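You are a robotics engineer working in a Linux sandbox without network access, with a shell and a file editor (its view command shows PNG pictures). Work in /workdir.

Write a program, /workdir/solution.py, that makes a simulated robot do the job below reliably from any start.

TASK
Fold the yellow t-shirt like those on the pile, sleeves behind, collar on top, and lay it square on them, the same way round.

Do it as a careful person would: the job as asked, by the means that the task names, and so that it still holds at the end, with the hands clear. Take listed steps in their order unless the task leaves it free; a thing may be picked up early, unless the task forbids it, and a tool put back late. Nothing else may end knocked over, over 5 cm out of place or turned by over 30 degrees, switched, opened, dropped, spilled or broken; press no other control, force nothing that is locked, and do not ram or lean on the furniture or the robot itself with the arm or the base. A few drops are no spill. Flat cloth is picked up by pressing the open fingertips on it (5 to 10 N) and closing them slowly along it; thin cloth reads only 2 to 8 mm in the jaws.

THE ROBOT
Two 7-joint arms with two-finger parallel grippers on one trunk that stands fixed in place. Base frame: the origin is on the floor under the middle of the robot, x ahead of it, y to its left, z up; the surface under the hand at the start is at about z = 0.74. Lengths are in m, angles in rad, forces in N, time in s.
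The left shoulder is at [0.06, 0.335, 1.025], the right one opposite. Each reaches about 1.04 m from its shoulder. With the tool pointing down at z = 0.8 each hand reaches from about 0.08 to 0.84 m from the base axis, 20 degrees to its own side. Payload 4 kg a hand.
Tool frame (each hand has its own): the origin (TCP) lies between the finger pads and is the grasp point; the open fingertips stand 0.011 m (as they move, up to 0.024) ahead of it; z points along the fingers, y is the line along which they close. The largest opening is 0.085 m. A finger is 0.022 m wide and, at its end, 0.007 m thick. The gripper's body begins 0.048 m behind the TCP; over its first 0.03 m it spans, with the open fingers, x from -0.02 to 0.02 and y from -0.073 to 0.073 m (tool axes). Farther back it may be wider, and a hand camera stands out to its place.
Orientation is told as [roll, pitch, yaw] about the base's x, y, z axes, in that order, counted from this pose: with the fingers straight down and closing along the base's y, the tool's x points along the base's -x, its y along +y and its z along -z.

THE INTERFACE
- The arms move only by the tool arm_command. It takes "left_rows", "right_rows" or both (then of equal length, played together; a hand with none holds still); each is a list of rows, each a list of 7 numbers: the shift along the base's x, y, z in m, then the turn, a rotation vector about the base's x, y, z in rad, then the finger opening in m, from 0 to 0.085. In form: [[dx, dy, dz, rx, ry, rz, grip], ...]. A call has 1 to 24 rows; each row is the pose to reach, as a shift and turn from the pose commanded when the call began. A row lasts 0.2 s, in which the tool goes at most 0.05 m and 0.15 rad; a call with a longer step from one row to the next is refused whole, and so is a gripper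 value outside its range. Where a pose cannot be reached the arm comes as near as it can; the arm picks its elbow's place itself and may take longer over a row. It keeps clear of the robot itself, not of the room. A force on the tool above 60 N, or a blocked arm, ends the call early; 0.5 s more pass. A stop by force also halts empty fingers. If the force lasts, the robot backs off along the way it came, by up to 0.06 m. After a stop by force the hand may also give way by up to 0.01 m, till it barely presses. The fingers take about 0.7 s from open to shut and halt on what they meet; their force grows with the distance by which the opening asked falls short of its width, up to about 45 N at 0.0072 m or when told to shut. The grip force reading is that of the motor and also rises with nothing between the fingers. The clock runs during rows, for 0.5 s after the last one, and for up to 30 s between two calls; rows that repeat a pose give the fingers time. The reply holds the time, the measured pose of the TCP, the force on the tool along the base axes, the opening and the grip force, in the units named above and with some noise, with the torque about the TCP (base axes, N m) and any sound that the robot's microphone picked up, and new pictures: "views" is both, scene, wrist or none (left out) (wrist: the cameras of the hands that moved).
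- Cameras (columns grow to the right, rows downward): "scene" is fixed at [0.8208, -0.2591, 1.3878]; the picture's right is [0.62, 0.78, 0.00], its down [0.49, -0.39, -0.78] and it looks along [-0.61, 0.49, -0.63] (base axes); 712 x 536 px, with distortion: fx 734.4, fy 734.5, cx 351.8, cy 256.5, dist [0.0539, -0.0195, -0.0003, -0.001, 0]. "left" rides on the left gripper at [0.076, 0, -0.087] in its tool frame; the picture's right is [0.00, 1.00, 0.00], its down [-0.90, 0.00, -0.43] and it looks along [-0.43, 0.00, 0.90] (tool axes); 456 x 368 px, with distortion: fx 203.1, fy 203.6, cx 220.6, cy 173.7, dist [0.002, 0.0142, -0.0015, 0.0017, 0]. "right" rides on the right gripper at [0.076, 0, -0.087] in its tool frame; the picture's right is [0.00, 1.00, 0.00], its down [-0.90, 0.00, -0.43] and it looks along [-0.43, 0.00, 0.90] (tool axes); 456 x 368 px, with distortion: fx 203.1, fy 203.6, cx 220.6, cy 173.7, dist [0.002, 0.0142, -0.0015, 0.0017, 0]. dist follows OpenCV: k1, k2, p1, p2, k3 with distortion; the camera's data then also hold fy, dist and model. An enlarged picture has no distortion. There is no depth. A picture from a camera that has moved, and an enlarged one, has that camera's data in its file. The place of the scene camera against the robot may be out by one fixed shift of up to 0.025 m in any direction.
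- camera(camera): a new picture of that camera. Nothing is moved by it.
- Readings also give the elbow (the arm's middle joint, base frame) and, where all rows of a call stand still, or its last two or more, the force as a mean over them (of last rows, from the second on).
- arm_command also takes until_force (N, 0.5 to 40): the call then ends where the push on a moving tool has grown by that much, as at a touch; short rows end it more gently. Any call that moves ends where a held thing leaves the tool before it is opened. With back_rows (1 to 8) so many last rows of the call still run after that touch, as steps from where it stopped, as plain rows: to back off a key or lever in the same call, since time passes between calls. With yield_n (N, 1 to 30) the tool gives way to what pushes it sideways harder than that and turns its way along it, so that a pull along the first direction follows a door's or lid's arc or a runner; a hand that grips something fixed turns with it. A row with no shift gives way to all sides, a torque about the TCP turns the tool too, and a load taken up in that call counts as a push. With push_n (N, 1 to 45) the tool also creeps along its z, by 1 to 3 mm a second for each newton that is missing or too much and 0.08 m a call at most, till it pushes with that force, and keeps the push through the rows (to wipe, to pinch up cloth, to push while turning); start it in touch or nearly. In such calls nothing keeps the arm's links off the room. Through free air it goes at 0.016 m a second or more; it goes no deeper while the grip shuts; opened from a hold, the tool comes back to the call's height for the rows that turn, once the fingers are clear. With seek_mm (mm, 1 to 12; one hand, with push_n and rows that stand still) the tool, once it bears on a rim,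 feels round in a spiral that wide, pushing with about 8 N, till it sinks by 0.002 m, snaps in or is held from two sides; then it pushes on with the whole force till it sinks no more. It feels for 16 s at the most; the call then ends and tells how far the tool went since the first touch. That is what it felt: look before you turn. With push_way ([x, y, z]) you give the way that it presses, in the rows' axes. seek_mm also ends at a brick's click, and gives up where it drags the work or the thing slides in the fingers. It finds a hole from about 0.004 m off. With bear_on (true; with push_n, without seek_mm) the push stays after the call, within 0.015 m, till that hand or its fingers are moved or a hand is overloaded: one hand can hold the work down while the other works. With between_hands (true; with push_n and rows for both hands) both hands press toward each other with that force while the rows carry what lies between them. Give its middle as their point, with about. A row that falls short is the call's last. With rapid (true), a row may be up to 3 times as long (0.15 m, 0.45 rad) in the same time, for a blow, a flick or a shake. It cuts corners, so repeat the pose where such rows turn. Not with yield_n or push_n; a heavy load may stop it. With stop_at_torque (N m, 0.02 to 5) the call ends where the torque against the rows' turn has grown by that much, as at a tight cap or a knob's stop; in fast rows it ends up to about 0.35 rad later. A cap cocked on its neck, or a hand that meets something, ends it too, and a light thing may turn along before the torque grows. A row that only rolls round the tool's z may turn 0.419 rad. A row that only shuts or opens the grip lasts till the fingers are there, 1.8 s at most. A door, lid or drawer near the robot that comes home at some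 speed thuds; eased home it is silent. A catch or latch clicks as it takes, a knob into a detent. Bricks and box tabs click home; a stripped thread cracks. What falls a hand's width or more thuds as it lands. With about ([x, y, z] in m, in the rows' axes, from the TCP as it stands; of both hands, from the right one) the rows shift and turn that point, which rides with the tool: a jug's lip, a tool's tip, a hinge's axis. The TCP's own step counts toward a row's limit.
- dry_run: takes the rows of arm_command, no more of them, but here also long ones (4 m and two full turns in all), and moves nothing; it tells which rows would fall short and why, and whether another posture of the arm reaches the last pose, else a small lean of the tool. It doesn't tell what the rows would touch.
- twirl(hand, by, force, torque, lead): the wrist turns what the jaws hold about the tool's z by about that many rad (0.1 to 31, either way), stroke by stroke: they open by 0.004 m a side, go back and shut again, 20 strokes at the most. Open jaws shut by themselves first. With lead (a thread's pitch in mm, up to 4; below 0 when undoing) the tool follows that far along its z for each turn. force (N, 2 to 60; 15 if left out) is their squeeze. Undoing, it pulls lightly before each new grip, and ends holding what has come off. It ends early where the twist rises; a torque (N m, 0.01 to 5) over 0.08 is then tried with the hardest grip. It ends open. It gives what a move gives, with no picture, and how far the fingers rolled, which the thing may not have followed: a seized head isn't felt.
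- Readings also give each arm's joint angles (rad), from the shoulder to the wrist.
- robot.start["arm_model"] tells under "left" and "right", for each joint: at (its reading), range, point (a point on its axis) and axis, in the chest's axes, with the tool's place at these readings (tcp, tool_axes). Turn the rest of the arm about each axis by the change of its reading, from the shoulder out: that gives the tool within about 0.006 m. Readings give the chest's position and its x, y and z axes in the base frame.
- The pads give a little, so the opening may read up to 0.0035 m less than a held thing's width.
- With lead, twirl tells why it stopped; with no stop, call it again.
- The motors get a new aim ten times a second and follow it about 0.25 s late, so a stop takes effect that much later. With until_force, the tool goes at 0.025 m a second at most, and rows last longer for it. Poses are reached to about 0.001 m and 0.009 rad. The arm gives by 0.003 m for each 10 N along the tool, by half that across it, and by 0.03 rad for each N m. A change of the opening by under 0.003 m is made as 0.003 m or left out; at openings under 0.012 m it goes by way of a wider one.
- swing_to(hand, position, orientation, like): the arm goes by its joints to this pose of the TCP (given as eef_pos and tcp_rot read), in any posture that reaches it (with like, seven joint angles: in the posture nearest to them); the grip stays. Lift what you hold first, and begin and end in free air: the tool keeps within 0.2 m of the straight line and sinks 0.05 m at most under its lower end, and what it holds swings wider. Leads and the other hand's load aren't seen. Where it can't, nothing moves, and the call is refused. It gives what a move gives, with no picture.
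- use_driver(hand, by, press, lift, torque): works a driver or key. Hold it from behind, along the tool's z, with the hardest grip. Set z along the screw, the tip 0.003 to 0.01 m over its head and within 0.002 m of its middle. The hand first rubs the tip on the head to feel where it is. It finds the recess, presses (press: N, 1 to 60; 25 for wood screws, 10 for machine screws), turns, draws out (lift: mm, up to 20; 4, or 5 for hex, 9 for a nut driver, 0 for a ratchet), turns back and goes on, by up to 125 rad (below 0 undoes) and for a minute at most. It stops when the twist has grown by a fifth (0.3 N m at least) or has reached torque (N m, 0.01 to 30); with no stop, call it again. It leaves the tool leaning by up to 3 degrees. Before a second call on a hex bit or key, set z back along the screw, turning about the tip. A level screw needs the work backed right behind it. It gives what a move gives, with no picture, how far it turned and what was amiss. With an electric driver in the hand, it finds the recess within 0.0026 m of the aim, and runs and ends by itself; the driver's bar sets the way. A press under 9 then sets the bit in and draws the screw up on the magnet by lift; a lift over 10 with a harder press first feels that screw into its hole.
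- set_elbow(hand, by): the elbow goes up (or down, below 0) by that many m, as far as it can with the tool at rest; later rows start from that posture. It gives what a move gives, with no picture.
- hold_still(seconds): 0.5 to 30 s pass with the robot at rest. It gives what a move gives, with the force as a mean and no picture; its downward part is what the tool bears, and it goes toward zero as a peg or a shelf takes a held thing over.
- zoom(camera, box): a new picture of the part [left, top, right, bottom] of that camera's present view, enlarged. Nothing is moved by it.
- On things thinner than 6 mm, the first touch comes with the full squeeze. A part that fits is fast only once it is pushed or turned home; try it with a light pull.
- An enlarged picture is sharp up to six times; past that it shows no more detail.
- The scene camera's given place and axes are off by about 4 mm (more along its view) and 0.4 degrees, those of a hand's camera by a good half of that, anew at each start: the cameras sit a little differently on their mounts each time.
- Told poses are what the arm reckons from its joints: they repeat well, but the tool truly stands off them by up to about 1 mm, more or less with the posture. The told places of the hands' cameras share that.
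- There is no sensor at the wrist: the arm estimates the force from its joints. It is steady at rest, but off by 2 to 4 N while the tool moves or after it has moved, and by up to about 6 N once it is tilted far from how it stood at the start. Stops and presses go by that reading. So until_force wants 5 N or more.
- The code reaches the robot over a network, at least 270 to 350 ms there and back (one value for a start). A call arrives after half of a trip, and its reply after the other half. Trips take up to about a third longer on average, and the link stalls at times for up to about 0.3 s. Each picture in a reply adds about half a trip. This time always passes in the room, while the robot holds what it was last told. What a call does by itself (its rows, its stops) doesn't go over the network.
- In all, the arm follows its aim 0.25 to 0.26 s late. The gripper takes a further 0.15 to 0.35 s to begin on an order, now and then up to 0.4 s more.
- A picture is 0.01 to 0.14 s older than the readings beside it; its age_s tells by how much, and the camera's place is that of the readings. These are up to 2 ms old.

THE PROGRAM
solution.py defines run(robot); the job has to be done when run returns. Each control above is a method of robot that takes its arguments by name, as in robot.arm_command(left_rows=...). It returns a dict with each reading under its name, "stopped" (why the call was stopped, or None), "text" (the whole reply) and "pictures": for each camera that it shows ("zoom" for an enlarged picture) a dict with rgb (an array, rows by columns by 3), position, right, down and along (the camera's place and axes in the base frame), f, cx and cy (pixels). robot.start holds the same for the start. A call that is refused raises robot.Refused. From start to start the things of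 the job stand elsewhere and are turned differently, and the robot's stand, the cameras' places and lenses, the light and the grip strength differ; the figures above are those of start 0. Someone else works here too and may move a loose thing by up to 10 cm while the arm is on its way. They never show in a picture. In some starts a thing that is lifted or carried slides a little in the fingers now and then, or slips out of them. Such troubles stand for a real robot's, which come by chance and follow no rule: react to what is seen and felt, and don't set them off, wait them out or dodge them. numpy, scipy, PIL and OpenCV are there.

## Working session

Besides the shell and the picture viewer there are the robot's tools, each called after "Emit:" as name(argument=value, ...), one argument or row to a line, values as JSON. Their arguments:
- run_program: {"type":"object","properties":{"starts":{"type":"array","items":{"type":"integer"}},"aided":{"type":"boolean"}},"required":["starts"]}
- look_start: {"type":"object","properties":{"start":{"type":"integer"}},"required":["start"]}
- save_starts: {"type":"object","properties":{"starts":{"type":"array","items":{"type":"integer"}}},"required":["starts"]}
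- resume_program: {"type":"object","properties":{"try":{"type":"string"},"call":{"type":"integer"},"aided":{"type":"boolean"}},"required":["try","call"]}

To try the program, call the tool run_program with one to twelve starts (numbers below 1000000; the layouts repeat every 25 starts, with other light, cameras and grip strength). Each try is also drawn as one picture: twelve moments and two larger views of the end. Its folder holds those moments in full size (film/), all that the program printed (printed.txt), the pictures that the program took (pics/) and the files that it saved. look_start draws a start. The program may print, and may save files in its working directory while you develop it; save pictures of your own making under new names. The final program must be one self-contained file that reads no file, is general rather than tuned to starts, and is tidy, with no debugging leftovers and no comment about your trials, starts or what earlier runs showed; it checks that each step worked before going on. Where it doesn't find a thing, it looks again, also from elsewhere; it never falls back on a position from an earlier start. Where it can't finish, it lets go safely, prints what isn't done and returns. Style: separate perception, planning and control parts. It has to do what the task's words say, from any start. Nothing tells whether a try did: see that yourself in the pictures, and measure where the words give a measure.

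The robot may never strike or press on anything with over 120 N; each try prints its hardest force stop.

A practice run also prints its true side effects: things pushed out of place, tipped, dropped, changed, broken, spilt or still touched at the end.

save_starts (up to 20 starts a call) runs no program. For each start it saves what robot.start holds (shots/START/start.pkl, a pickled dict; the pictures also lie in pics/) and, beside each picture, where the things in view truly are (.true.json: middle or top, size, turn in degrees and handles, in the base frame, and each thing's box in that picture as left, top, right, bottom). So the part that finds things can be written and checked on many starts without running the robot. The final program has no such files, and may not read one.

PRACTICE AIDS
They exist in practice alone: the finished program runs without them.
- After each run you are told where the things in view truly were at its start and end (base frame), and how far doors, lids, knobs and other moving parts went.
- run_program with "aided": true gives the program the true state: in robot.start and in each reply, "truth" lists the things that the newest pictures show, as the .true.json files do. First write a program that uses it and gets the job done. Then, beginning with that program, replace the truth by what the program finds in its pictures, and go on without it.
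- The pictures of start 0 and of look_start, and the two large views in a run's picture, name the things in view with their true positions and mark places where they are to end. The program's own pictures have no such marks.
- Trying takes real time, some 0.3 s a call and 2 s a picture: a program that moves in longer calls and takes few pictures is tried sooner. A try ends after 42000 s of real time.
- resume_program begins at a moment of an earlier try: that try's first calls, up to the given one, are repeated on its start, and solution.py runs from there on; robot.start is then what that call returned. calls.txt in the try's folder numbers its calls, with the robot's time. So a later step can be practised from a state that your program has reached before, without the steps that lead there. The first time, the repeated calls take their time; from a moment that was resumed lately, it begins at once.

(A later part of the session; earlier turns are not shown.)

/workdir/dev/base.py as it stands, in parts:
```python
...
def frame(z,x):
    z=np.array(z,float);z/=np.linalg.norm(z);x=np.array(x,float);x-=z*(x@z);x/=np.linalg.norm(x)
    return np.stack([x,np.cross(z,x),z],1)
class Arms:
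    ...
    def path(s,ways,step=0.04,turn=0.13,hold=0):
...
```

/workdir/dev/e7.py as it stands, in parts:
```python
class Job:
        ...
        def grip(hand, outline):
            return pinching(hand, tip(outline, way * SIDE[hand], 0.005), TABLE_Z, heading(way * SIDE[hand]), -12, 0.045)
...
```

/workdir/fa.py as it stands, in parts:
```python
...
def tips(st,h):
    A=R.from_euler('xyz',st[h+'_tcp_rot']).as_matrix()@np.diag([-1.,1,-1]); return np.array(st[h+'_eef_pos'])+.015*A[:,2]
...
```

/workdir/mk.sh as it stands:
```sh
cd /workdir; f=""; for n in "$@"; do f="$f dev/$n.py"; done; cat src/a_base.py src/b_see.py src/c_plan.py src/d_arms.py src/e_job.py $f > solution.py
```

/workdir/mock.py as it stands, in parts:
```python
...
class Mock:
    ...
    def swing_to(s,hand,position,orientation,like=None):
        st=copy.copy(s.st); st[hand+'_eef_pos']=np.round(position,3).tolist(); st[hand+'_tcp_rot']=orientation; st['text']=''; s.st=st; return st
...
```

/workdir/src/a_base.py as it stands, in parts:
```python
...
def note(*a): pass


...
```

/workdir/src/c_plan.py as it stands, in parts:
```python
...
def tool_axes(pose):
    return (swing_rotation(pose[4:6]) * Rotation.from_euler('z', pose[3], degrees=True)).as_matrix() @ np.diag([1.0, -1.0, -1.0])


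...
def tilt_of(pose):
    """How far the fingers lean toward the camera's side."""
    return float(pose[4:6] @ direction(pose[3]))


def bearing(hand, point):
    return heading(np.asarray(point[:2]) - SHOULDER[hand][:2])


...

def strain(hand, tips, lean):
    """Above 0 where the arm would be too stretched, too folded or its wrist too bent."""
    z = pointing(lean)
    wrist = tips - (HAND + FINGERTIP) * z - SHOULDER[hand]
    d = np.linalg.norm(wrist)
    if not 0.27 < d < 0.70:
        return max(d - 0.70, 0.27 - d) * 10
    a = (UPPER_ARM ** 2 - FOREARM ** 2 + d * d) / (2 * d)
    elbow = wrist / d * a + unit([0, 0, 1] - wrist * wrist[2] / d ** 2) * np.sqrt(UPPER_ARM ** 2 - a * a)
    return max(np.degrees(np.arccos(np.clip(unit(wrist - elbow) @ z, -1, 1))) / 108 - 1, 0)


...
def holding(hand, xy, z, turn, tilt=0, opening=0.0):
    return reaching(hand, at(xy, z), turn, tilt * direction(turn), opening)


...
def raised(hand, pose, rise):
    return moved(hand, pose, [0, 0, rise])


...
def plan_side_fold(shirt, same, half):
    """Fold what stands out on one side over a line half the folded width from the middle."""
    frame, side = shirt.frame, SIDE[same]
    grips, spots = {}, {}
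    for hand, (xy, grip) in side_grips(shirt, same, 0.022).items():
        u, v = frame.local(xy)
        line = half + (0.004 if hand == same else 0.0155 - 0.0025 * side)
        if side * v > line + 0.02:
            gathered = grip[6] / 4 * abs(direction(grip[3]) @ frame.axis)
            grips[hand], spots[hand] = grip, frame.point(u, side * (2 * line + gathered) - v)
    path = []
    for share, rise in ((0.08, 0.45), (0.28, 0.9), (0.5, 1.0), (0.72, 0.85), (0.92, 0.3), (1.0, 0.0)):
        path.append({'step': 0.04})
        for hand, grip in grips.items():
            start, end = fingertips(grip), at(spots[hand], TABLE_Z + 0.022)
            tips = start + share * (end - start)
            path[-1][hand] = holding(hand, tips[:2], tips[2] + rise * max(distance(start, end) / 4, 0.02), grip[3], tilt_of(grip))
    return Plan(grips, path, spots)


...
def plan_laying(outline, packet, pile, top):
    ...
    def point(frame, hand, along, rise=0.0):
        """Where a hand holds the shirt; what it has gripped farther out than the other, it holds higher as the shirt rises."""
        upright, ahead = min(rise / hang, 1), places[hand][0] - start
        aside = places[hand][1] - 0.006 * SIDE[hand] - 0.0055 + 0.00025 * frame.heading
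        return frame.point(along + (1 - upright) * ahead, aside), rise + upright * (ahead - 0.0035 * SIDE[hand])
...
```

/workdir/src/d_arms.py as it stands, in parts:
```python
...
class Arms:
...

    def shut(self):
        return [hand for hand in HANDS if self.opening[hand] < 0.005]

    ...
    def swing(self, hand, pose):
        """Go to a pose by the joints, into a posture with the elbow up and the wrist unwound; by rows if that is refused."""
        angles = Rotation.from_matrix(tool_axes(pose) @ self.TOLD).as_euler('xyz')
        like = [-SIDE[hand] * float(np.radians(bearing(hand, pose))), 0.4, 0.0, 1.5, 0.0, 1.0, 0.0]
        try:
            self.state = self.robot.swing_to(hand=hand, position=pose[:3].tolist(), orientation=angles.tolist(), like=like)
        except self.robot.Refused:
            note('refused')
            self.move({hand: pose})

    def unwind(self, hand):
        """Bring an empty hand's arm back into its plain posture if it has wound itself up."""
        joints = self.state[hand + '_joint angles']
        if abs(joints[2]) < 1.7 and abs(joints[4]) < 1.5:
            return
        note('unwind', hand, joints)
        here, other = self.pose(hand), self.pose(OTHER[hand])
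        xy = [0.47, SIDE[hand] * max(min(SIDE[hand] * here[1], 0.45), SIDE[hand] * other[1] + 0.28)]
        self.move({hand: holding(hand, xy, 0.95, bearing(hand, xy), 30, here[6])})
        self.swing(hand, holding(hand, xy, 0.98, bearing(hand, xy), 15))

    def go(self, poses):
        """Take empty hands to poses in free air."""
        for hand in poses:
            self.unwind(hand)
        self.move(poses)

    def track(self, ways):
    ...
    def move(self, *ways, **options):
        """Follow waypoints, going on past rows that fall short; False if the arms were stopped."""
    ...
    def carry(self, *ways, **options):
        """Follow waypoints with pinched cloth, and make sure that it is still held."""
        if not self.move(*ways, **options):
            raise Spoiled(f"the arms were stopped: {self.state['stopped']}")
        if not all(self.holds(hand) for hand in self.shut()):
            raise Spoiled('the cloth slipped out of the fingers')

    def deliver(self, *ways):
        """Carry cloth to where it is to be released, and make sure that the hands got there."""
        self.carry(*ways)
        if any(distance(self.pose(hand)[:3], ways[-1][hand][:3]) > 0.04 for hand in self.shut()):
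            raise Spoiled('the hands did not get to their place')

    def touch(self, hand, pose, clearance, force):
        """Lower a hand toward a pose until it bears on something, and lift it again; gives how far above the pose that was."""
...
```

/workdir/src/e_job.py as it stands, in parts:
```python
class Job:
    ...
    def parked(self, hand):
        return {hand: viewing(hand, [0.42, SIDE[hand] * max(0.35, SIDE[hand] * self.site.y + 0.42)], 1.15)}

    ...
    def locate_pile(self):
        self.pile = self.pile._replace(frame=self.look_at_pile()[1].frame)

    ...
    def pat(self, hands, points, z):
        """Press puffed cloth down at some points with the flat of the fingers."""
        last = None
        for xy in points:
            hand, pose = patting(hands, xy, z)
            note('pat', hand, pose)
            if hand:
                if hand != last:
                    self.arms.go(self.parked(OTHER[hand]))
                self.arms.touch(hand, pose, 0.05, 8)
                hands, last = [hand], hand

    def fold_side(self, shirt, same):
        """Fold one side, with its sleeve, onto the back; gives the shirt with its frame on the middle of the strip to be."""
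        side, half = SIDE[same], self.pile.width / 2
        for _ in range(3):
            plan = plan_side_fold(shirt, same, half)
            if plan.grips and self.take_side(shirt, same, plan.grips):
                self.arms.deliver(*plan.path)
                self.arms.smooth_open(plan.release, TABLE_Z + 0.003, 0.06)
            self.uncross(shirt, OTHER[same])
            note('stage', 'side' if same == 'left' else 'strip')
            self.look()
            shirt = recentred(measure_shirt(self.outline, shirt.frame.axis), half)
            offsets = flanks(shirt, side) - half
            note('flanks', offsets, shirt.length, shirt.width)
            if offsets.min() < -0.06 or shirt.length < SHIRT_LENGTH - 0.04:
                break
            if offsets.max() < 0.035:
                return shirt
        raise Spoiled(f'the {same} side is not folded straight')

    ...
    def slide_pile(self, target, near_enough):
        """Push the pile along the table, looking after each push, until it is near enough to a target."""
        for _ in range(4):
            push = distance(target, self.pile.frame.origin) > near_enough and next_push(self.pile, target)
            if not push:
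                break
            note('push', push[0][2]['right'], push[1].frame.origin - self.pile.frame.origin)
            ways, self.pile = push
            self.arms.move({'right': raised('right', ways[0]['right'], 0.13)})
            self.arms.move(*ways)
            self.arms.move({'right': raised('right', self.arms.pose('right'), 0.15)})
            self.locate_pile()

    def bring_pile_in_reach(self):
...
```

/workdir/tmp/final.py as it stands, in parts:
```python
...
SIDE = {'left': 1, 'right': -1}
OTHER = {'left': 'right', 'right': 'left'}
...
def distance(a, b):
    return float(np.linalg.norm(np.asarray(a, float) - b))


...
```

```bash
cd /workdir && sed -n 1,40p runs/028_start1003/log.txt | cut -c1-220; cat dev/rec.py dev/plain.py; grep -c unwind runs/028_*/log.txt; grep -c refused runs/02[5-8]_*/log.txt | grep -v ":0"
```

```text
1 [29s 8.3] swing_to {'hand': 'left', 'position': [0.4948236190979496, 0.25, 1.2393185165257814], 'orientation': [2.220446049250313e-16, 0.2617993877991496, 3.141592653589793], 'like': [0.19304715628457886, 0.4, 0.0, 1.5
   l [0.4949, 0.2497, 1.2398] [0, 15, 180] F[0.4, -0.8, -0.1] o0.0851 0.0 q[0.4, 0.2, 0.2, 1.1, 0.0, 1.6, -0.2]
   r [0.5131, -0.5624, 1.0334] [0, 0, 0] F[0.4, 0.2, -0.7] o0.0851 0.0 q[-0.1, 0.6, 0.7, 1.3, -0.4, 1.5, -2.4]
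2 [56s 16.7] swing_to {'hand': 'right', 'position': [0.4948236190979496, -0.4, 1.2393185165257814], 'orientation': [0.0, 0.2617993877991496, 3.141592653589793], 'like': [-0.14838712234895587, 0.4, 0.0, 1.5, 0.0, 1.0, 0.0
   l [0.4946, 0.2499, 1.2396] [0, 15, 180] F[-1.4, -0.3, -0.1] o0.0851 0.0 q[0.4, 0.2, 0.2, 1.1, 0.0, 1.6, -0.2]
   r [0.4953, -0.3999, 1.2393] [0, 15, -180] F[0.0, -0.9, -1.6] o0.0851 0.1 q[-0.3, 0.2, -0.1, 1.1, -0.0, 1.6, 0.2]
3 [59s None] camera {'camera': 'left'}
4 [62s None] camera {'camera': 'right'}
## stage pile
5 [77s 22.3] arm_command {'left_rows': 9, 'right_rows': 9}
   l [0.4154, 0.4202, 1.1693] [0, 12, -180] F[-0.1, -0.2, 0.3] o0.0851 0.0 q[0.1, -0.0, 0.4, 1.5, -0.0, 1.4, 0.3]
   r [0.409, -0.7887, 1.1383] [0, 24, 156] F[-1.9, 0.1, -2.6] o0.0851 0.0 q[-0.9, 0.4, 0.2, 1.2, -0.4, 1.3, 0.7]
6 [80s None] camera {'camera': 'right'}
7 [85s None] zoom {'camera': 'right', 'box': [132, 72, 309, 215]}
## pile [2.776, 0.442, 0.605, 0.697] [0.488, -0.828] -10.0 0.222 0.201 0.908
8 [98s 27.6] arm_command {'right_rows': 8}
   l [0.4154, 0.4204, 1.1691] [0, 12, -180] F[0.0, -0.6, -0.5] o0.0851 0.0 q[0.1, -0.0, 0.4, 1.5, -0.0, 1.4, 0.3]
   r [0.4883, -0.8273, 0.8544] [0, 0, 131] F[-0.6, 0.8, 0.6] o0.0396 0.1 q[-0.7, 1.0, 0.3, 0.9, -0.3, 1.3, 0.1]
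9 [111s 30.9] arm_command {'right_rows': 2, 'until_force': 5}
   l [0.4154, 0.4202, 1.1692] [0, 12, -180] F[1.1, -0.3, 0.3] o0.0851 0.0 q[0.1, -0.0, 0.4, 1.5, -0.0, 1.4, 0.3]
   r [0.4887, -0.8276, 0.8038] [0, 0, 131] F[-0.2, 0.3, -2.7] o0.0396 0.1 q[-0.7, 1.1, 0.3, 0.9, -0.3, 1.2, 0.2]
   ! stopped in row 2 (right hand): the force on the tool changed by as much as was asked; the commanded pose now lies on the row's line, as far along as the tool got
## touch 0.041 -3.3
10 [123s 33.4] arm_command {'right_rows': 4}
   l [0.4154, 0.4202, 1.1692] [0, 12, -180] F[1.1, -0.3, 0.2] o0.0851 0.0 q[0.1, -0.0, 0.4, 1.5, -0.0, 1.4, 0.3]
   r [0.4874, -0.8282, 0.903] [0, 0, 131] F[0.3, 1.3, -1.2] o0.0396 0.0 q[-0.8, 1.0, 0.3, 0.8, -0.3, 1.4, 0.1]
## table Table(front=0.2819999999999999, left=0.08599999999999997) Site(y=np.float64(-0.19400000000000006), near=0.3519999999999999, hem=np.float64(0.83))
## stage heap
11 [137s 37.4] arm_command {'left_rows': 12, 'right_rows': 12}
   l [0.4473, -0.0776, 1.2384] [8, 19, -179] F[-0.4, 0.1, -1.1] o0.0851 0.0 q[0.8, 0.4, -0.2, 0.7, 0.3, 1.7, -0.9]
   r [0.4501, -0.4207, 1.2382] [0, 12, 180] F[0.9, 0.1, -1.6] o0.0847 0.1 q[-0.2, 0.1, 0.0, 1.2, -0.1, 1.7, 0.3]
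12 [139s None] camera {'camera': 'left'}
13 [142s None] camera {'camera': 'right'}
14 [145s None] zoom {'camera': 'left', 'box': [150, 5, 410, 215]}
15 [148s None] zoom {'camera': 'right', 'box': [30, 5, 290, 215]}
## cut 0
## stage hover
## grips [0.442, -0.191, 0.764, 76.271, -2.848, -11.657, 0.045] [0.577, -0.335, 0.764, -55.875, -6.732, 9.934, 0.045]
16 [164s 44.3] arm_command {'left_rows': 11, 'right_rows': 11}
   l [0.442, -0.1912, 0.8948] [0, -12, -104] F[-0.9, 0.3, 0.3] o0.0451 0.1 q[0.8, 0.8, -0.0, 1.1, -0.2, 1.1, -2.1]

# ---- practice harness (not part of the final program)
import time as _time, pickle as _pickle, traceback as _tb
LAST={}; SHOW=True
class Recorder:
    def __init__(s,robot):
        s._r=robot; s.start=robot.start; s.Refused=robot.Refused; s.t0=_time.time(); s.n=0; s.calls=[]
        s.f=open('log.txt','w'); s.truth=robot.start.get('truth'); s.clock=0; s.stage='survey'
    def note(s,*a):
        if a[0]=='zoom':
            s.zoom(camera='left', box=[150, 5, 410, 215]); s.zoom(camera='right', box=[30, 5, 290, 215]); return
        if a[0]=='rename': s.rename=a[1]; return
        if a[0]=='stage':
            if a[1]=='pile' and getattr(s,'__dict__').get('rename'): a=('stage',s.rename)
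            s.stage=a[1]
        if a[0] in('fault','laid','packet','empty','flanks') and SHOW: print(' '.join(str(np.round(x,3).tolist()) if isinstance(x,(np.ndarray,float)) else str(x) for x in a) if a[0]!='flanks' else f'fl {a[1].min():.3f} {a[1].max():.3f}',end='; ')
        LAST[a[0]]=a[1:]
        s.f.write('## '+' '.join(str(np.round(x,3).tolist()) if isinstance(x,(np.ndarray,float)) else str(x) for x in a)+'\n'); s.f.flush()
    def shirt(s):
        return next((t for t in s.truth or [] if t['name']=='yellow t-shirt'),None)
    def __getattr__(s,name):
        def call(**k):
            r=getattr(s._r,name)(**k); s.n+=1
            if r.get('truth') and any(t['name']=='yellow t-shirt' for t in r['truth']): s.truth=r['truth']
            s.clock=r.get('clock',s.clock)
            s.calls.append((name,k,{a:b for a,b in r.items() if a!='pictures'},_time.time()-s.t0,s.stage))
            o={a:(len(b) if a.endswith('rows') else b) for a,b in k.items() if a!='views'}
            s.f.write(f"{s.n} [{_time.time()-s.t0:.0f}s {r.get('clock')}] {name} {o}\n")
            if name not in ('camera','zoom','dry_run'):
                for h in ('left','right'):
                    s.f.write(f"   {h[0]} {r[h+'_eef_pos']} {np.round(np.degrees(r[h+'_tcp_rot'])).astype(int).tolist()} F{r[h+'_wrist_force']} o{r[h+'_opening']} {r[h+'_gripper_force']} q{np.round(r[h+'_joint angles'],1).tolist()}\n")
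            if name not in ('camera','zoom'):
                for l in r['text'].split('\n'):
                    if not l.startswith(('left_','right_','clock','chest')) and 'joints allow' not in l: s.f.write('   ! '+l+'\n')
            t=s.shirt()
            if t and name=='camera': s.f.write(f"   T {t.get('own_corners')} n{t.get('neck')} open{t.get('lies_open')} top{t.get('top_z')}\n")
            s.f.flush()
            return r
        return call
_run=run
def run(robot):
    global note
    rec=Recorder(robot); note=rec.note
    try: choose(rec); _run(rec)
    except End: pass
    except Exception:
        rec.f.write(_tb.format_exc()); print(_tb.format_exc()[-400:])
    rec.f.close(); _pickle.dump(rec.calls,open('calls.pkl','wb'))
def choose(rec): pass
class End(BaseException): pass
runs/028_start1000/log.txt:2
runs/028_start1003/log.txt:0
runs/028_start1006/log.txt:1
runs/028_start1008/log.txt:1
runs/028_start1009/log.txt:2
runs/028_start1010/log.txt:2
runs/028_start1011/log.txt:2
runs/028_start1014/log.txt:1
runs/028_start1015/log.txt:2
runs/028_start1020/log.txt:2
runs/028_start1021/log.txt:1
runs/028_start1023/log.txt:3
runs/025_start814/log.txt:1
runs/027_start902/log.txt:1
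runs/028_start1008/log.txt:1
```

```bash
cd /workdir && cat > qs.py <<'EOF'
"""qs.py run: joint 1 against its plain value at each look"""
import sys,re,glob,numpy as np
for f in sorted(glob.glob(f'runs/{int(sys.argv[1]):03d}_start*/log.txt')):
    t=open(f).read().split('\n'); stage=''; out=[]; cur={}; seen=False
    for l in t:
        m=re.match(r'## (stage|rename) (\w+)',l)
        if m: stage=m[2]; seen=False
        m=re.match(r'   ([lr]) \[(.*?)\] \[(.*?)\] F\[(.*?)\] o(\S+) (\S+) q(.*)',l)
        if m:
            p=[float(x) for x in m[2].split(',')]; q=eval(m[7]); s=1 if m[1]=='l' else -1
            b=np.arctan2(p[1]-0.335*s,p[0]-0.06); cur[m[1]]=(q[0]+s*b,q[1])
        if re.match(r'\d+ \[.*camera',l) and not seen and stage!='hover':
            seen=True; out.append(f"{stage[:6]}:{cur['l'][0]:.1f}/{cur['r'][0]:.1f}")
    print(f.split('/')[1][-4:],' '.join(out))
EOF
python qs.py 28
```

```text
1000 :0.1/-0.2 pile:0.2/-0.1 heap:0.1/0.0 opened:0.0/-0.1 spread:0.0/-0.1 side:0.1/0.0 strip:0.2/0.0 strip2:0.2/0.0 folded:0.1/0.0 pile:0.3/0.1 laid:0.3/-0.3 patted:0.3/-0.5
1003 :0.2/-0.2 pile:0.3/0.0 heap:-0.0/0.0 opened:-0.0/-0.0 spread:0.0/-0.0 side:0.0/-0.2 strip:0.1/-0.2 strip2:0.0/-0.2 folded:0.0/-0.2 pile:0.1/-0.3 pile:0.1/-0.5 pile:0.1/-0.5 laid:0.7/-1.2 back:0.7/-2.3 back:0.7/-2.3 back:0.7/-2.3 back:0.7/-2.3 patted:0.7/-2.3
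1006 :0.1/-0.2 pile:0.2/-0.0 heap:0.1/0.0 opened:0.1/-0.0 spread:0.1/0.1 side:0.1/0.1 strip:0.1/0.2 strip2:0.1/-0.4 folded:0.1/-0.0 pile:0.2/-0.1 pile:0.2/-0.1 laid:0.9/-0.5 back:0.9/-0.7 back:0.9/-0.8 patted:0.9/-0.9
1008 :0.1/-0.3 pile:0.2/0.1 heap:-0.0/-0.2 opened:-0.2/-0.3 spread:-0.1/-0.2 side:-0.1/-0.1 strip:0.1/-0.1 strip2:0.1/-0.5 folded:-0.0/-0.3 pile:0.0/-0.4 laid:0.4/-1.4 patted:0.4/-1.4
1009 :0.1/-0.1 pile:0.2/0.0 heap:-0.0/-0.0 opened:-0.0/-0.1 spread:0.1/-0.1 side:0.1/-0.2 strip:0.1/-0.2 strip2:-0.3/-0.2 folded:0.1/-0.1 pile:0.1/-0.2 pile:0.0/-0.2 laid:0.8/-0.6 back:0.8/-0.3 patted:0.8/-0.3
1010 :0.1/-0.2 pile:0.2/0.1 heap:-0.0/-0.2 opened:-0.1/-0.2 spread:-0.0/-0.2 side:-0.0/-0.2 strip:0.1/-0.2 strip2:-0.4/-0.2 folded:-0.1/-0.2 pile:0.0/-0.1 pile:0.0/-0.3 laid:0.4/-0.5 back:0.4/-0.2 patted:0.4/-0.2
1011 :0.1/-0.2 pile:0.3/0.1 heap:-0.0/-0.1 opened:0.0/-0.1 spread:-0.0/-0.1 side:0.0/-0.1 strip:0.1/-0.1 strip2:-0.3/-0.1 folded:0.1/-0.1 pile:0.1/-0.0 pile:0.1/-0.0 laid:0.9/-0.3 back:0.9/-0.2 patted:0.9/-0.2
1014 :0.1/-0.2 pile:0.2/0.2 heap:-0.0/-0.2 opened:-0.2/-0.2 spread:-0.1/-0.2 side:-0.0/-0.1 strip:0.0/-0.0 strip2:0.1/0.1 folded:0.0/0.1 pile:0.0/0.8 pile:0.0/0.9 laid:0.7/-0.0 back:0.7/1.7 patted:0.7/1.7
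1015 :0.1/-0.2 pile:0.3/-0.1 heap:-0.1/-0.1 opened:-0.1/-0.2 spread:-0.0/-0.2 side:0.0/-0.2 strip:0.0/-0.2 strip2:-0.3/-0.2 folded:0.1/-0.1 pile:0.1/-0.3 pile:0.1/-0.4 laid:1.1/-0.5 back:1.1/-1.1 patted:1.1/-0.2
1020 :0.1/-0.2 pile:0.2/-0.0 heap:-0.0/-0.2 opened:-0.1/-0.1 spread:-0.0/-0.1 side:0.0/0.0 strip:0.0/-0.0 strip2:0.0/-0.0 folded:-0.0/-0.1 pile:0.0/-0.0 pile:0.0/-0.1 pile:0.0/-0.0 laid:0.6/-0.3 back:0.6/-1.1 back:0.6/-0.4 patted:0.6/-0.3
1021 :0.1/-0.2 pile:0.2/0.1 heap:-0.0/-0.2 opened:-0.1/-0.2 spread:-0.1/-0.2 side:-0.0/-0.2 strip:0.1/-0.2 strip2:0.1/0.0 folded:0.0/-0.0 pile:0.1/0.5 laid:0.6/0.0 patted:0.6/1.7
1023 :0.1/-0.1 pile:0.3/-0.0 heap:0.0/-0.1 opened:-0.1/-0.1 spread:-0.1/-0.1 side:0.1/-0.0 strip:0.2/0.0 strip2:0.2/-0.0 heap:0.1/-0.1 heap:0.1/-0.3 opened:0.0/-0.3 spread:0.0/-0.3 opened:0.0/-0.3 spread:0.0/-0.3 side:0.1/-0.3 strip:0.2/-0.4 strip2:0.2/0.1 folded:0.1/0.0 pile:0.2/0.2 laid:1.4/-0.0 patted:1.4/1.0
```

```bash
cd /workdir && cat fa.py; python fa.py 25 26 27 28 | tail -110
```

```text
"""side folds: carry length against the flank's error"""
import glob,pickle,sys,re,numpy as np,solution as S
from scipy.spatial.transform import Rotation as R
def tips(st,h):
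    A=R.from_euler('xyz',st[h+'_tcp_rot']).as_matrix()@np.diag([-1.,1,-1]); return np.array(st[h+'_eef_pos'])+.015*A[:,2]
LINE={23:(.018,.018),24:(.014,.014),27:(.012,.012),28:(.013,.018)}
rows=[]
for r in map(int,sys.argv[1:]):
  for d in sorted(glob.glob(f'runs/{r:03d}_*')):
    calls=pickle.load(open(d+'/calls.pkl','rb')); t=open(d+'/log.txt').read()
    for k,(st,h) in enumerate((('side','right'),('strip','left'))):
        J=[i for i,c in enumerate(calls) if c[4]==st]
        if not J: continue
        C=[c[2] for c in calls[:J[0]] if c[0]=='arm_command' and h+'_rows' in c[1] and c[2][h+'_opening']<.012][-3:]
        fl=np.array(eval(re.search(r'## flanks (\[.*?\])',t[t.index('## stage '+st+'\n'):])[1]))
        a,b=tips(C[0],h),tips(C[-1],h); line=LINE.get(r,LINE[28])[k]
        rows.append((k,abs(a[1]-b[1])/2+line,fl[:4].mean()-line,d[5:].replace('_start',':'),C[0][h+'_opening'],C[-1][h+'_opening'],C[-1][h+'_wrist_force'][2],fl))
for k in (0,1):
    print('left' if k==0 else 'right')
    for x in sorted(r for r in rows if r[0]==k): print(' ',x[3].ljust(9),'flap %3.0f err %4.0f'%(1000*x[1],1000*x[2]),'open %.1f %.1f F%3.0f'%(1000*x[4],1000*x[5],x[6]),(x[7][:6]*1000).astype(int))
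left
  025:817   flap  94 err  -36 open 3.6 3.2 F  5 [-30 -27 -19 -15 -11  -5]
  027:917   flap 100 err   -2 open 2.0 1.7 F -0 [17 13  7  3  3  2]
  027:919   flap 100 err  -11 open 2.0 2.0 F  0 [ 2  3  0  0  0 -1]
  027:913   flap 101 err  -20 open 3.9 3.6 F 10 [-8 -8 -8 -6 -5 -3]
  028:1000  flap 102 err   -1 open 3.2 1.6 F  3 [18 14  9  8  7  5]
  028:1011  flap 104 err    1 open 4.0 3.5 F  3 [21 16 11  7  6  5]
  027:912   flap 104 err   -5 open 4.0 3.5 F  2 [15  8  3  1  0  0]
  028:1009  flap 105 err  -26 open 2.3 2.3 F  6 [-13 -14 -14 -10  -7  -6]
  028:1014  flap 106 err   -1 open 1.6 1.6 F  1 [16 14 10  6  4  4]
  025:814   flap 107 err  -42 open 2.9 2.9 F  4 [-29 -31 -32 -26 -20 -13]
  028:1008  flap 108 err    0 open 3.6 3.6 F  0 [18 16 11  8  8  7]
  028:1003  flap 109 err   -8 open 2.0 2.0 F  6 [12  5  3  2  0  1]
  028:1020  flap 109 err   -9 open 4.1 2.0 F  4 [8 3 2 3 2 0]
  028:1023  flap 110 err  -25 open 2.5 2.5 F  3 [-10 -12 -14 -13  -9  -6]
  027:901   flap 110 err   -8 open 3.3 3.3 F  6 [8 5 3 1 2 2]
  027:902   flap 110 err  -14 open 3.6 2.0 F  4 [ 2 -2 -4 -5 -6 -6]
  028:1006  flap 110 err  -21 open 2.4 2.4 F  1 [ -4  -8 -10 -10 -11 -11]
  027:916   flap 113 err   -9 open 3.7 3.7 F  4 [ 8  3  0  0 -1 -2]
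  028:1015  flap 114 err  -38 open 2.5 2.5 F  6 [-28 -27 -24 -22 -16 -13]
  025:823   flap 114 err  -58 open 3.5 3.5 F  6 [-51 -51 -44 -34 -28 -22]
  028:1021  flap 119 err  -18 open 2.4 2.4 F  2 [-2 -4 -8 -6 -5 -5]
  027:918   flap 123 err   -3 open 4.1 3.7 F  4 [19 11  4  2  2  3]
  028:1010  flap 128 err  -12 open 4.4 4.0 F  4 [ 3  3  0 -1 -2 -1]
  027:904   flap 131 err  -14 open 3.5 3.5 F  2 [ 3 -1 -4 -5 -5 -6]
  027:905   flap 133 err  -18 open 3.1 3.1 F  2 [-3 -5 -8 -7 -5 -5]
  027:922   flap 134 err  -18 open 4.5 1.9 F  8 [-2 -7 -7 -8 -6 -3]
  027:907   flap 135 err  -16 open 3.9 3.9 F  6 [ 1 -4 -6 -5 -5 -4]
  025:804   flap 145 err  -41 open 2.4 2.4 F  6 [-36 -31 -25 -20 -16 -11]
right
  028:1023  flap  83 err  -16 open 4.5 3.9 F  5 [3 1 0 2 3 3]
  028:1000  flap  84 err  -64 open 4.1 2.4 F 11 [-50 -42 -43 -48 -49 -34]
  028:1008  flap  85 err  -28 open 2.1 2.1 F  2 [ -9  -8 -11 -13 -15  -8]
  028:1010  flap  89 err   -6 open 1.6 1.6 F  1 [ 8 12 12 14 14 12]
  027:919   flap  90 err   -8 open 4.1 2.4 F  5 [7 5 1 1 1 1]
  027:917   flap  91 err  -49 open 5.0 2.3 F 10 [-40 -37 -37 -35 -37 -31]
  027:904   flap  92 err  -16 open 3.2 2.7 F 12 [-6 -6 -3 -3 -3 -3]
  028:1009  flap  93 err  -32 open 4.3 4.0 F  4 [-16 -16 -13 -10  -8  -5]
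  028:1015  flap  94 err  -29 open 2.5 2.0 F  8 [-15 -12 -11  -6  -3   0]
  025:814   flap  94 err  -42 open 2.3 2.3 F  2 [-30 -28 -21 -18 -12  -8]
  027:901   flap  94 err  -22 open 2.4 2.4 F 11 [-10 -11 -12  -8  -6  -5]
  027:907   flap  95 err  -28 open 4.7 4.3 F 15 [-16 -17 -17 -14 -13 -10]
  027:916   flap  95 err  -29 open 3.7 1.9 F 10 [-16 -18 -17 -17 -14 -11]
  028:1006  flap  95 err  -24 open 4.4 2.4 F  7 [-7 -7 -6 -5 -3 -2]
  028:1014  flap  97 err  -20 open 4.0 4.0 F 11 [ 3  0 -6 -4 -3 -2]
  028:1021  flap  98 err  -30 open 2.4 2.4 F  5 [-14 -14 -12  -9  -5  -5]
  028:1011  flap  99 err  -23 open 2.0 2.0 F  4 [-3 -5 -7 -6 -4 -4]
  025:817   flap 100 err  -38 open 2.4 2.0 F  2 [-28 -23 -18 -12  -7  -6]
  027:918   flap 100 err  -17 open 5.1 2.4 F 10 [-4 -5 -7 -5 -2 -1]
  027:922   flap 100 err  -18 open 2.9 2.9 F  2 [-10  -6  -4  -2  -2  -2]
  027:912   flap 101 err  -15 open 2.5 2.5 F  3 [-4 -2 -1 -5 -6 -5]
  027:902   flap 101 err  -16 open 2.0 2.0 F  5 [-10  -5  -3   0   1   4]
  027:913   flap 104 err  -17 open 3.6 3.6 F  4 [-5 -5 -6 -5 -5 -4]
  028:1003  flap 105 err  -12 open 4.0 3.5 F  8 [11  9  4  1  2  3]
  025:804   flap 110 err  -35 open 3.5 3.5 F 11 [-22 -19 -16 -11  -9  -6]
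  028:1020  flap 116 err  -32 open 4.8 2.0 F  6 [-14 -13 -14 -13 -10  -9]
  027:905   flap 123 err   -4 open 1.6 1.6 F  9 [13 11  9 -1  0 -1]
```

```bash
cd /workdir && python - <<'EOF'
import re
def sub(f,a,b):
    t=open(f).read(); assert t.count(a)==1,(f,a,t.count(a)); open(f,'w').write(t.replace(a,b))
c,d,e='src/c_plan.py','src/d_arms.py','src/e_job.py'
sub(c,"""            path[-1][hand] = holding(hand, tips[:2], tips[2] + rise * max(distance(start, end) / 4, 0.02), grip[3], tilt_of(grip))
""","""            arc = max(distance(start, end) / 4, 0.02 if hand == same else 0.065)
            path[-1][hand] = holding(hand, tips[:2], tips[2] + rise * arc, grip[3], tilt_of(grip))
""")
sub(c,"- 0.0055 + 0.00025 * frame.heading","- 0.0025 + 0.00025 * frame.heading")
sub(c,'''def strain(hand, tips, lean):''','''def plain_posture(hand, point):
    """Joint angles with the elbow up and the wrist unwound, toward a point."""
    return [-SIDE[hand] * float(np.radians(bearing(hand, point))), 0.4, 0.0, 1.5, 0.0, 1.0, 0.0]


def strain(hand, tips, lean):''')
sub(d,'''    def shut(self):''','''    def is_at(self, hand, pose):
        return distance(self.pose(hand)[:3], pose[:3]) < 0.04

    def shut(self):''')
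sub(d,'''        """Go to a pose by the joints, into a posture with the elbow up and the wrist unwound; by rows if that is refused."""
        angles = Rotation.from_matrix(tool_axes(pose) @ self.TOLD).as_euler('xyz')
        like = [-SIDE[hand] * float(np.radians(bearing(hand, pose))), 0.4, 0.0, 1.5, 0.0, 1.0, 0.0]
        try:
            self.state = self.robot.swing_to(hand=hand, position=pose[:3].tolist(), orientation=angles.tolist(), like=like)
''','''        """Go to a pose by the joints, into the plain posture; by rows if that is refused."""
        angles = Rotation.from_matrix(tool_axes(pose) @ self.TOLD).as_euler('xyz')
        try:
            self.state = self.robot.swing_to(hand=hand, position=pose[:3].tolist(), orientation=angles.tolist(), like=plain_posture(hand, pose))
''')
sub(d,'''        joints = self.state[hand + '_joint angles']
        if abs(joints[2]) < 1.7 and abs(joints[4]) < 1.5:
            return
        note('unwind', hand, joints)
        here, other = self.pose(hand), self.pose(OTHER[hand])
''','''        here, other = self.pose(hand), self.pose(OTHER[hand])
        winding = abs(np.subtract(self.state[hand + '_joint angles'], plain_posture(hand, here)))
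        if (winding[[0, 2, 4]] < (1.0, 1.7, 1.5)).all():
            return
        note('unwind', hand, winding)
''')
sub(d,'''        """Take empty hands to poses in free air."""
        for hand in poses:
            self.unwind(hand)
        self.move(poses)
''','''        """Take empty hands to poses in free air, by the joints where rows do not get them there; whether they arrived."""
        for hand in poses:
            self.unwind(hand)
        if self.move(poses):
            for hand, pose in poses.items():
                if not self.is_at(hand, pose):
                    note('late', hand)
                    self.swing(hand, pose)
        return all(self.is_at(hand, pose) for hand, pose in poses.items())
''')
sub(d,'''        self.carry(*ways)
        if any(distance(self.pose(hand)[:3], ways[-1][hand][:3]) > 0.04 for hand in self.shut()):
            raise''','''        if not self.move(*ways) or not all(self.is_at(hand, ways[-1][hand]) for hand in self.shut()):
            raise''')
sub(e,'''                if hand != last:
                    self.arms.go(self.parked(OTHER[hand]))
                self.arms.touch''','''                if hand != last:
                    self.arms.go(self.parked(OTHER[hand]))
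                else:
                    self.arms.unwind(hand)
                self.arms.touch''')
sub(e,"offsets.min() < -0.06 or","offsets.min() < -0.036 or")
sub(e,'''            ways, self.pile = push
            self.arms.move({'right': raised('right', ways[0]['right'], 0.13)})
            self.arms.move(*ways)
            self.arms.move({'right': raised('right', self.arms.pose('right'), 0.15)})
            self.locate_pile()
''','''            ways, pushed = push
            if self.arms.go({'right': raised('right', ways[0]['right'], 0.13)}):
                self.pile = pushed
                self.arms.move(*ways)
                self.arms.move({'right': raised('right', self.arms.pose('right'), 0.15)})
            self.locate_pile()
''')
EOF
grep -n "deliver" src/*.py; cat mock.py | head -80
```

```text
src/d_arms.py:129:    def deliver(self, *ways):
src/e_job.py:294:                self.arms.deliver(*plan.path)
src/e_job.py:320:        self.arms.deliver(*plan.path)
src/e_job.py:392:        self.arms.deliver(*plan.path[4:])
"""Kinematics-free stand-in for the robot: checks row limits; cameras draw ideal stage outlines."""
import pickle,json,sys,numpy as np,copy,cv2,os
from scipy.spatial.transform import Rotation as Rot
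import solution as S
D=np.diag([-1.,1,-1])
BODY=[(.02,.02),(0,.055),(.04,.155),(.10,.243),(.2,.2),(.19,.172),(.48,.175)]
def sym(h): return np.array(h+[(u,-v) for u,v in h[::-1]])
class Mock:
    class Refused(Exception): pass
    def __init__(s,i):
        st=pickle.load(open(f'/workdir/shots/{i}/start.pkl','rb'))
        if 'pictures' not in st: st['pictures']={c:st.pop(c) for c in ('scene','left','right')}
        st['truth']=json.load(open(f'/workdir/shots/{i}/pics/000_left.true.json'))['things']
        s.start=st; s.st=copy.copy(st); s.i=i; s.shuts=0
        (s.heap,(_,s.front,s.left)),=[(k,v) for k,v in S.IDS.items() if v[0]==i]
        s.pile=PILES.get(i,(0.55,s.left-0.85,10)); s.last=None; s.pile0=s.pile
    def arm_command(s,left_rows=None,right_rows=None,views='none',rapid=False,until_force=None,**o):
        st=copy.copy(s.st); n=0
        if S.LAST.get('push') is not None: s.pile=(*(np.array(s.pile[:2])+S.LAST.pop('push')[1]),s.pile[2])
        for h,rows in (('left',left_rows),('right',right_rows)):
            if not rows: continue
            r=np.array([[0]*7]+rows); n=len(rows); assert n<=24
            k=3 if rapid else 1
            assert np.linalg.norm(np.diff(r[:,:3],axis=0),axis=1).max()<=0.05*k+1e-9,'step'
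            Q=Rot.from_rotvec(r[:,3:6]); assert (Q[1:]*Q[:-1].inv()).magnitude().max()<=(0.15*k if r[:,:5].any() else 0.419)+1e-9,'turn'
            assert r[:,6].min()>=0 and r[:,6].max()<=0.085
            if until_force: r=r*(0.3 if left_rows and right_rows else 0.545)
            st[h+'_eef_pos']=np.round(np.array(st[h+'_eef_pos'])+r[-1,:3],4).tolist()
            st[h+'_tcp_rot']=(Q[-1]*Rot.from_euler('xyz',st[h+'_tcp_rot'])).as_euler('xyz').tolist()
            st[h+'_opening']=max(r[-1,6],0.004); st[h+'_wrist_force']=[0,0,8.0*(st[h+'_eef_pos'][2]<0.82)]
        st['clock']=round(st['clock']+0.2*n+0.9,1); st['text']=''; st['stopped']=None; s.st=st; return st
    def swing_to(s,hand,position,orientation,like=None):
        st=copy.copy(s.st); st[hand+'_eef_pos']=np.round(position,3).tolist(); st[hand+'_tcp_rot']=orientation; st['text']=''; s.st=st; return st
    def hold_still(s,seconds): return s.st
    def dry_run(s,**k): return {**s.st,"text":""}
    def shape(s):
        stage=S.note.__self__.stage
        y=float(np.clip(0,max(s.pile0[1]+0.42,s.left-0.5),s.left-0.28)); xh=np.clip(0.83,s.front+0.52,s.front+0.64)
        if stage=='opened' and s.st['clock']>150: stage='spread'
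        if stage in('survey','heap'): return np.array([[.11*np.cos(a)+.03*np.sin(a),.12*np.sin(a)] for a in np.arange(0,6.28,.3)])+s.heap
        if stage=='hover': return s.prev
        if stage=='opened' and 0: return (sym([(0,.2),(.12,.175),(.33,.175)])*-1)+[max(s.front,.235)+.5,y]
        if stage=='lifted': return s.prev
        if stage=='opened': return sym([(0,.2),(.12,.175),(.33,.175)])+[max(s.front,.235)+.05,y]
        if stage in('spread','freed'): return sym(BODY)+[xh-.48,y]
        if stage=='side': return np.vstack([[(.02,.02),(0,.055),(.025,.105),(.48,.105)],sym(BODY)[len(BODY):]])+[xh-.48,y]
        if stage.startswith('strip'): return sym([(.02,.02),(0,.055),(.025,.105),(.48,.105)])+[xh-.48,y]
        if stage=='pile' and s.st['clock']<60: return s.prev
        if stage in('folded','swept','pile','pushed'): return sym([(0,.105),(.23,.105)])+[xh-.23,y]
        return np.zeros((3,2))
    def camera(s,camera):
        if camera=='scene': return s.st
        p=dict(s.start['pictures'][camera]); R=Rot.from_euler('xyz',s.st[camera+'_tcp_rot']).as_matrix()@D
        p.update(position=np.array(s.st[camera+'_eef_pos'])+R@[.076,0,-.087],right=R@[0,1,0],down=R@[-.902,0,-.431],along=R@[-.431,0,.902]); p.pop('dist',0)
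        im=np.full((368,456,3),140,'u1'); F=S.Frame(s.pile[:2],S.direction(s.pile[2]))
        s.prev=s.shape()
        for poly,z,c in ((np.array([[s.front,s.left],[s.front+.7,s.left],[s.front+.7,s.left-1.2],[s.front,s.left-1.2]]),.74,(90,120,170)),(s.shape(),.745,(220,190,40)),(np.array([F.point(a*.115,b*.105) for a,b in((1,1),(1,-1),(-1,-1),(-1,1))]),.777,(220,190,40))):
            u,v,_=S.project(p,np.c_[poly,np.full(len(poly),z)]); cv2.fillPoly(im,[np.clip(np.c_[u,v],-9e3,9e3).astype('i4')],c)
        def U(F,z):
            t=np.linspace(-1,1,30); P=np.array([[*F.point(-0.07+0.06*abs(a)**2.2,0.058*a),z] for a in t]); u,v,_=S.project(p,P)
            cv2.polylines(im,[np.clip(np.c_[u,v]*16,-9e4,9e4).astype('i4')],False,(150,130,20),1,cv2.LINE_AA,4)
        U(S.Frame(F.point(.115,0),F.axis),.777)
        if len(s.prev)==4 and abs(np.ptp(s.prev[:,0])-.23)<.01: U(S.Frame([s.prev[:,0].max(),s.prev[:,1].mean()],[1,0]),.755)
        im=np.clip(im+np.random.normal(0,3,im.shape[:2])[...,None],0,255).astype('u1')
        p['rgb']=im; s.last=p; return {**s.st,'pictures':{camera:p}}
    def zoom(s,camera,box): return {**s.st,'pictures':{'zoom':s.camera(camera)['pictures'][camera]}}
PILES={8:(.39,-.535,5),21:(.39,-.58,-3),0:(.51,-.395,21),1:(.52,-.7,2),2:(.43,-.615,-15),3:(.497,-.83,-10),5:(.68,-.14,-7),6:(.64,-.655,2),7:(.54,-.655,13),9:(.49,-.725,-2),10:(.417,-.588,30),11:(.46,-.655,10),12:(.68,-.57,-4),13:(.52,-.745,29),15:(.527,-.616,15),16:(.66,-.67,-30),18:(.625,-.685,26),19:(.555,-.69,28),20:(.565,-.583,-10),22:(.656,-.55,3),23:(.592,-.526,26),24:(.57,-.505,0)}
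if __name__=='__main__':
    os.chdir('/workdir/tmp')
    for i in sys.argv[1:]:
        m=Mock(int(i)); S.run(m); print(' clock',m.st['clock']); os.system(f'cp log.txt mock{i}.txt')
```

```bash
cd /workdir && python - <<'EOF'
def sub(f,a,b):
    t=open(f).read(); assert t.count(a)==1,(f,a,t.count(a)); open(f,'w').write(t.replace(a,b))
e='src/e_job.py'
sub(e,'''        last = None
        for xy in points:''','''        for xy in points:''')
sub(e,'''                if hand != last:
                    self.arms.go(self.parked(OTHER[hand]))
                else:
                    self.arms.unwind(hand)
                self.arms.touch(hand, pose, 0.05, 8)
                hands, last = [hand], hand
''','''                self.arms.go(self.parked(OTHER[hand]))
                self.arms.unwind(hand)
                self.arms.touch(hand, pose, 0.05, 8)
                hands = [hand]
''')
EOF
for d in runs/02[78]_*; do echo -n "${d:5} "; grep -h "^## packet\|^## laid" $d/log.txt | sed 's/## //; s/packet/P/; s/laid/L/' | tr '\n' ' '; echo; done
```

```text
027_start901 P 0.229 0.208 0.933 0.006 1.551 [0.05, -0.008] L [0.004, 0.012] -2.0 0.02 P 0.225 0.218 0.917 0.008 1.119 [0.066, -0.007] 
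027_start902 P 0.235 0.219 0.936 0.003 2.477 [0.051, 0.006] L [0.005, -0.0] 3.0 0.017 P 0.23 0.223 0.884 0.009 2.104 [0.062, 0.018] 
027_start904 P 0.224 0.204 0.929 0.007 2.402 [0.063, -0.0] L [-0.008, -0.004] 2.0 0.019 P 0.235 0.222 0.881 0.009 1.929 [0.069, 0.005] 
027_start905 P 0.229 0.204 0.913 0.007 2.548 [0.055, -0.009] L [-0.002, 0.001] 0.0 0.01 P 0.234 0.217 0.905 0.007 1.781 [0.067, -0.004] 
027_start907 P 0.227 0.197 0.897 0.013 2.447 [0.056, -0.008] L [0.005, -0.01] 1.0 0.03 P 0.229 0.222 0.874 0.01 1.919 [0.06, 0.003] 
027_start912 P 0.226 0.224 0.906 0.011 2.18 [0.052, -0.011] L [0.003, 0.004] 0.0 0.021 P 0.232 0.231 0.897 0.008 2.315 [0.068, -0.003] 
027_start913 P 0.224 0.2 0.929 0.009 2.479 [0.066, 0.004] L [-0.0, -0.012] 5.0 0.032 P 0.234 0.217 0.896 0.008 2.262 [0.065, -0.019] L [-0.001, 0.0] 1.0 0.013 P 0.234 0.218 0.901 0.007 2.147 [0.065, -0.018] 
027_start916 P 0.228 0.206 0.921 0.008 2.076 [0.055, -0.012] L [0.006, 0.01] 1.0 0.022 P 0.235 0.216 0.859 0.011 2.6 [0.069, 0.0] L [0.0, 0.0] 0.0 0.014 P 0.234 0.213 0.875 0.009 2.525 [0.066, 0.002] 
027_start917 
027_start918 P 0.23 0.214 0.936 0.004 2.468 [0.047, -0.01] L [-0.004, -0.011] -2.0 0.023 P 0.228 0.224 0.879 0.008 1.895 [0.06, -0.02] L [-0.0, 0.0] 0.0 0.014 P 0.229 0.223 0.882 0.008 1.713 [0.059, -0.019] 
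027_start919 P 0.23 0.216 0.929 0.007 2.588 [0.066, -0.001] L [0.007, 0.003] -3.0 0.025 P 0.235 0.222 0.896 0.011 1.955 [0.065, 0.002] L [0.0, 0.0] 0.0 0.015 P 0.235 0.221 0.899 0.011 2.121 [0.064, 0.002] 
027_start922 P 0.228 0.206 0.955 0.002 1.745 [0.049, -0.007] L [0.007, 0.012] 0.0 0.02 P 0.232 0.216 0.89 0.008 2.541 [0.068, 0.004] 
028_start1000 P 0.215 0.206 0.826 0.011 1.861 [0.041, -0.025] L [-0.001, 0.008] -2.0 0.028 P 0.22 0.24 0.853 0.011 2.239 [0.054, -0.002] L [-0.003, 0.007] -2.0 0.025 P 0.22 0.238 0.859 0.011 2.275 [0.054, -0.0] 
028_start1003 P 0.217 0.213 0.905 0.005 2.111 [0.054, -0.008] L [-0.001, 0.008] -4.0 0.021 P 0.225 0.216 0.909 0.007 2.564 [0.066, -0.003] L [-0.0, -0.0] -1.0 0.012 P 0.227 0.214 0.909 0.005 2.48 [0.065, -0.003] 
028_start1006 P 0.221 0.2 0.936 0.006 1.677 [0.036, -0.007] L [-0.005, -0.0] 1.0 0.009 P 0.23 0.217 0.903 0.011 2.629 [0.058, 0.005] L [-0.001, -0.001] 0.0 0.013 P 0.23 0.217 0.911 0.011 2.504 [0.059, 0.005] 
028_start1008 P 0.225 0.208 0.936 0.003 1.587 [0.062, -0.009] L [0.007, -0.01] 3.0 0.026 P 0.231 0.219 0.879 0.01 2.746 [0.064, -0.004] L [0.006, -0.011] 3.0 0.026 P 0.23 0.219 0.88 0.01 2.735 [0.064, -0.004] 
028_start1009 P 0.225 0.202 0.914 0.012 2.784 [0.062, 0.005] L [0.005, -0.006] 1.0 0.021 P 0.228 0.207 0.876 0.014 2.334 [0.067, 0.017] L [-0.0, 0.0] 1.0 0.014 P 0.228 0.206 0.878 0.014 2.481 [0.066, 0.013] 
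028_start1010 P 0.229 0.225 0.908 0.009 2.476 [0.045, -0.004] L [0.002, -0.001] -3.0 0.016 P 0.231 0.225 0.875 0.011 1.779 [0.065, -0.001] L [-0.0, 0.0] 0.0 0.016 P 0.233 0.225 0.881 0.01 1.809 [0.066, -0.001] 
028_start1011 P 0.231 0.22 0.95 0.002 2.673 [0.053, -0.011] L [0.005, -0.007] 0.0 0.022 P 0.228 0.225 0.893 0.009 2.414 [0.061, -0.014] L [-0.0, 0.0] 0.0 0.016 P 0.228 0.227 0.897 0.009 2.196 [0.063, -0.014] 
028_start1014 P 0.225 0.216 0.901 0.011 2.207 [0.046, 0.006] L [0.003, -0.008] 3.0 0.021 P 0.226 0.225 0.898 0.007 2.575 [0.064, -0.012] L [0.0, 0.0] 0.0 0.016 P 0.226 0.226 0.907 0.006 2.557 [0.064, -0.01] 
028_start1015 P 0.227 0.213 0.944 0.005 2.634 [0.06, 0.005] L [-0.003, -0.01] 2.0 0.022 P 0.235 0.218 0.898 0.008 2.34 [0.058, -0.001] L [-0.0, -0.0] -1.0 0.011 P 0.235 0.217 0.894 0.008 2.303 [0.058, -0.0] 
028_start1020 P 0.224 0.21 0.907 0.01 2.419 [0.052, -0.001] L [0.003, -0.003] 1.0 0.012 P 0.227 0.212 0.917 0.006 2.469 [0.064, -0.006] L [-0.0, 0.0] 0.0 0.009 P 0.228 0.212 0.919 0.006 2.536 [0.063, -0.005] 
028_start1021 P 0.233 0.203 0.91 0.007 1.863 [0.061, -0.006] L [0.003, 0.007] 0.0 0.017 P 0.23 0.209 0.885 0.008 2.72 [0.063, -0.007] L [0.002, 0.007] 0.0 0.017 P 0.23 0.209 0.883 0.009 2.687 [0.063, -0.007] 
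028_start1023 P 0.228 0.213 0.929 0.007 2.784 [0.068, -0.005] L [0.003, -0.015] -3.0 0.033 P 0.227 0.232 0.871 0.013 2.398 [0.064, -0.003] L [0.002, -0.014] -3.0 0.032 P 0.228 0.232 0.877 0.012 2.436 [0.063, -0.003] 
```

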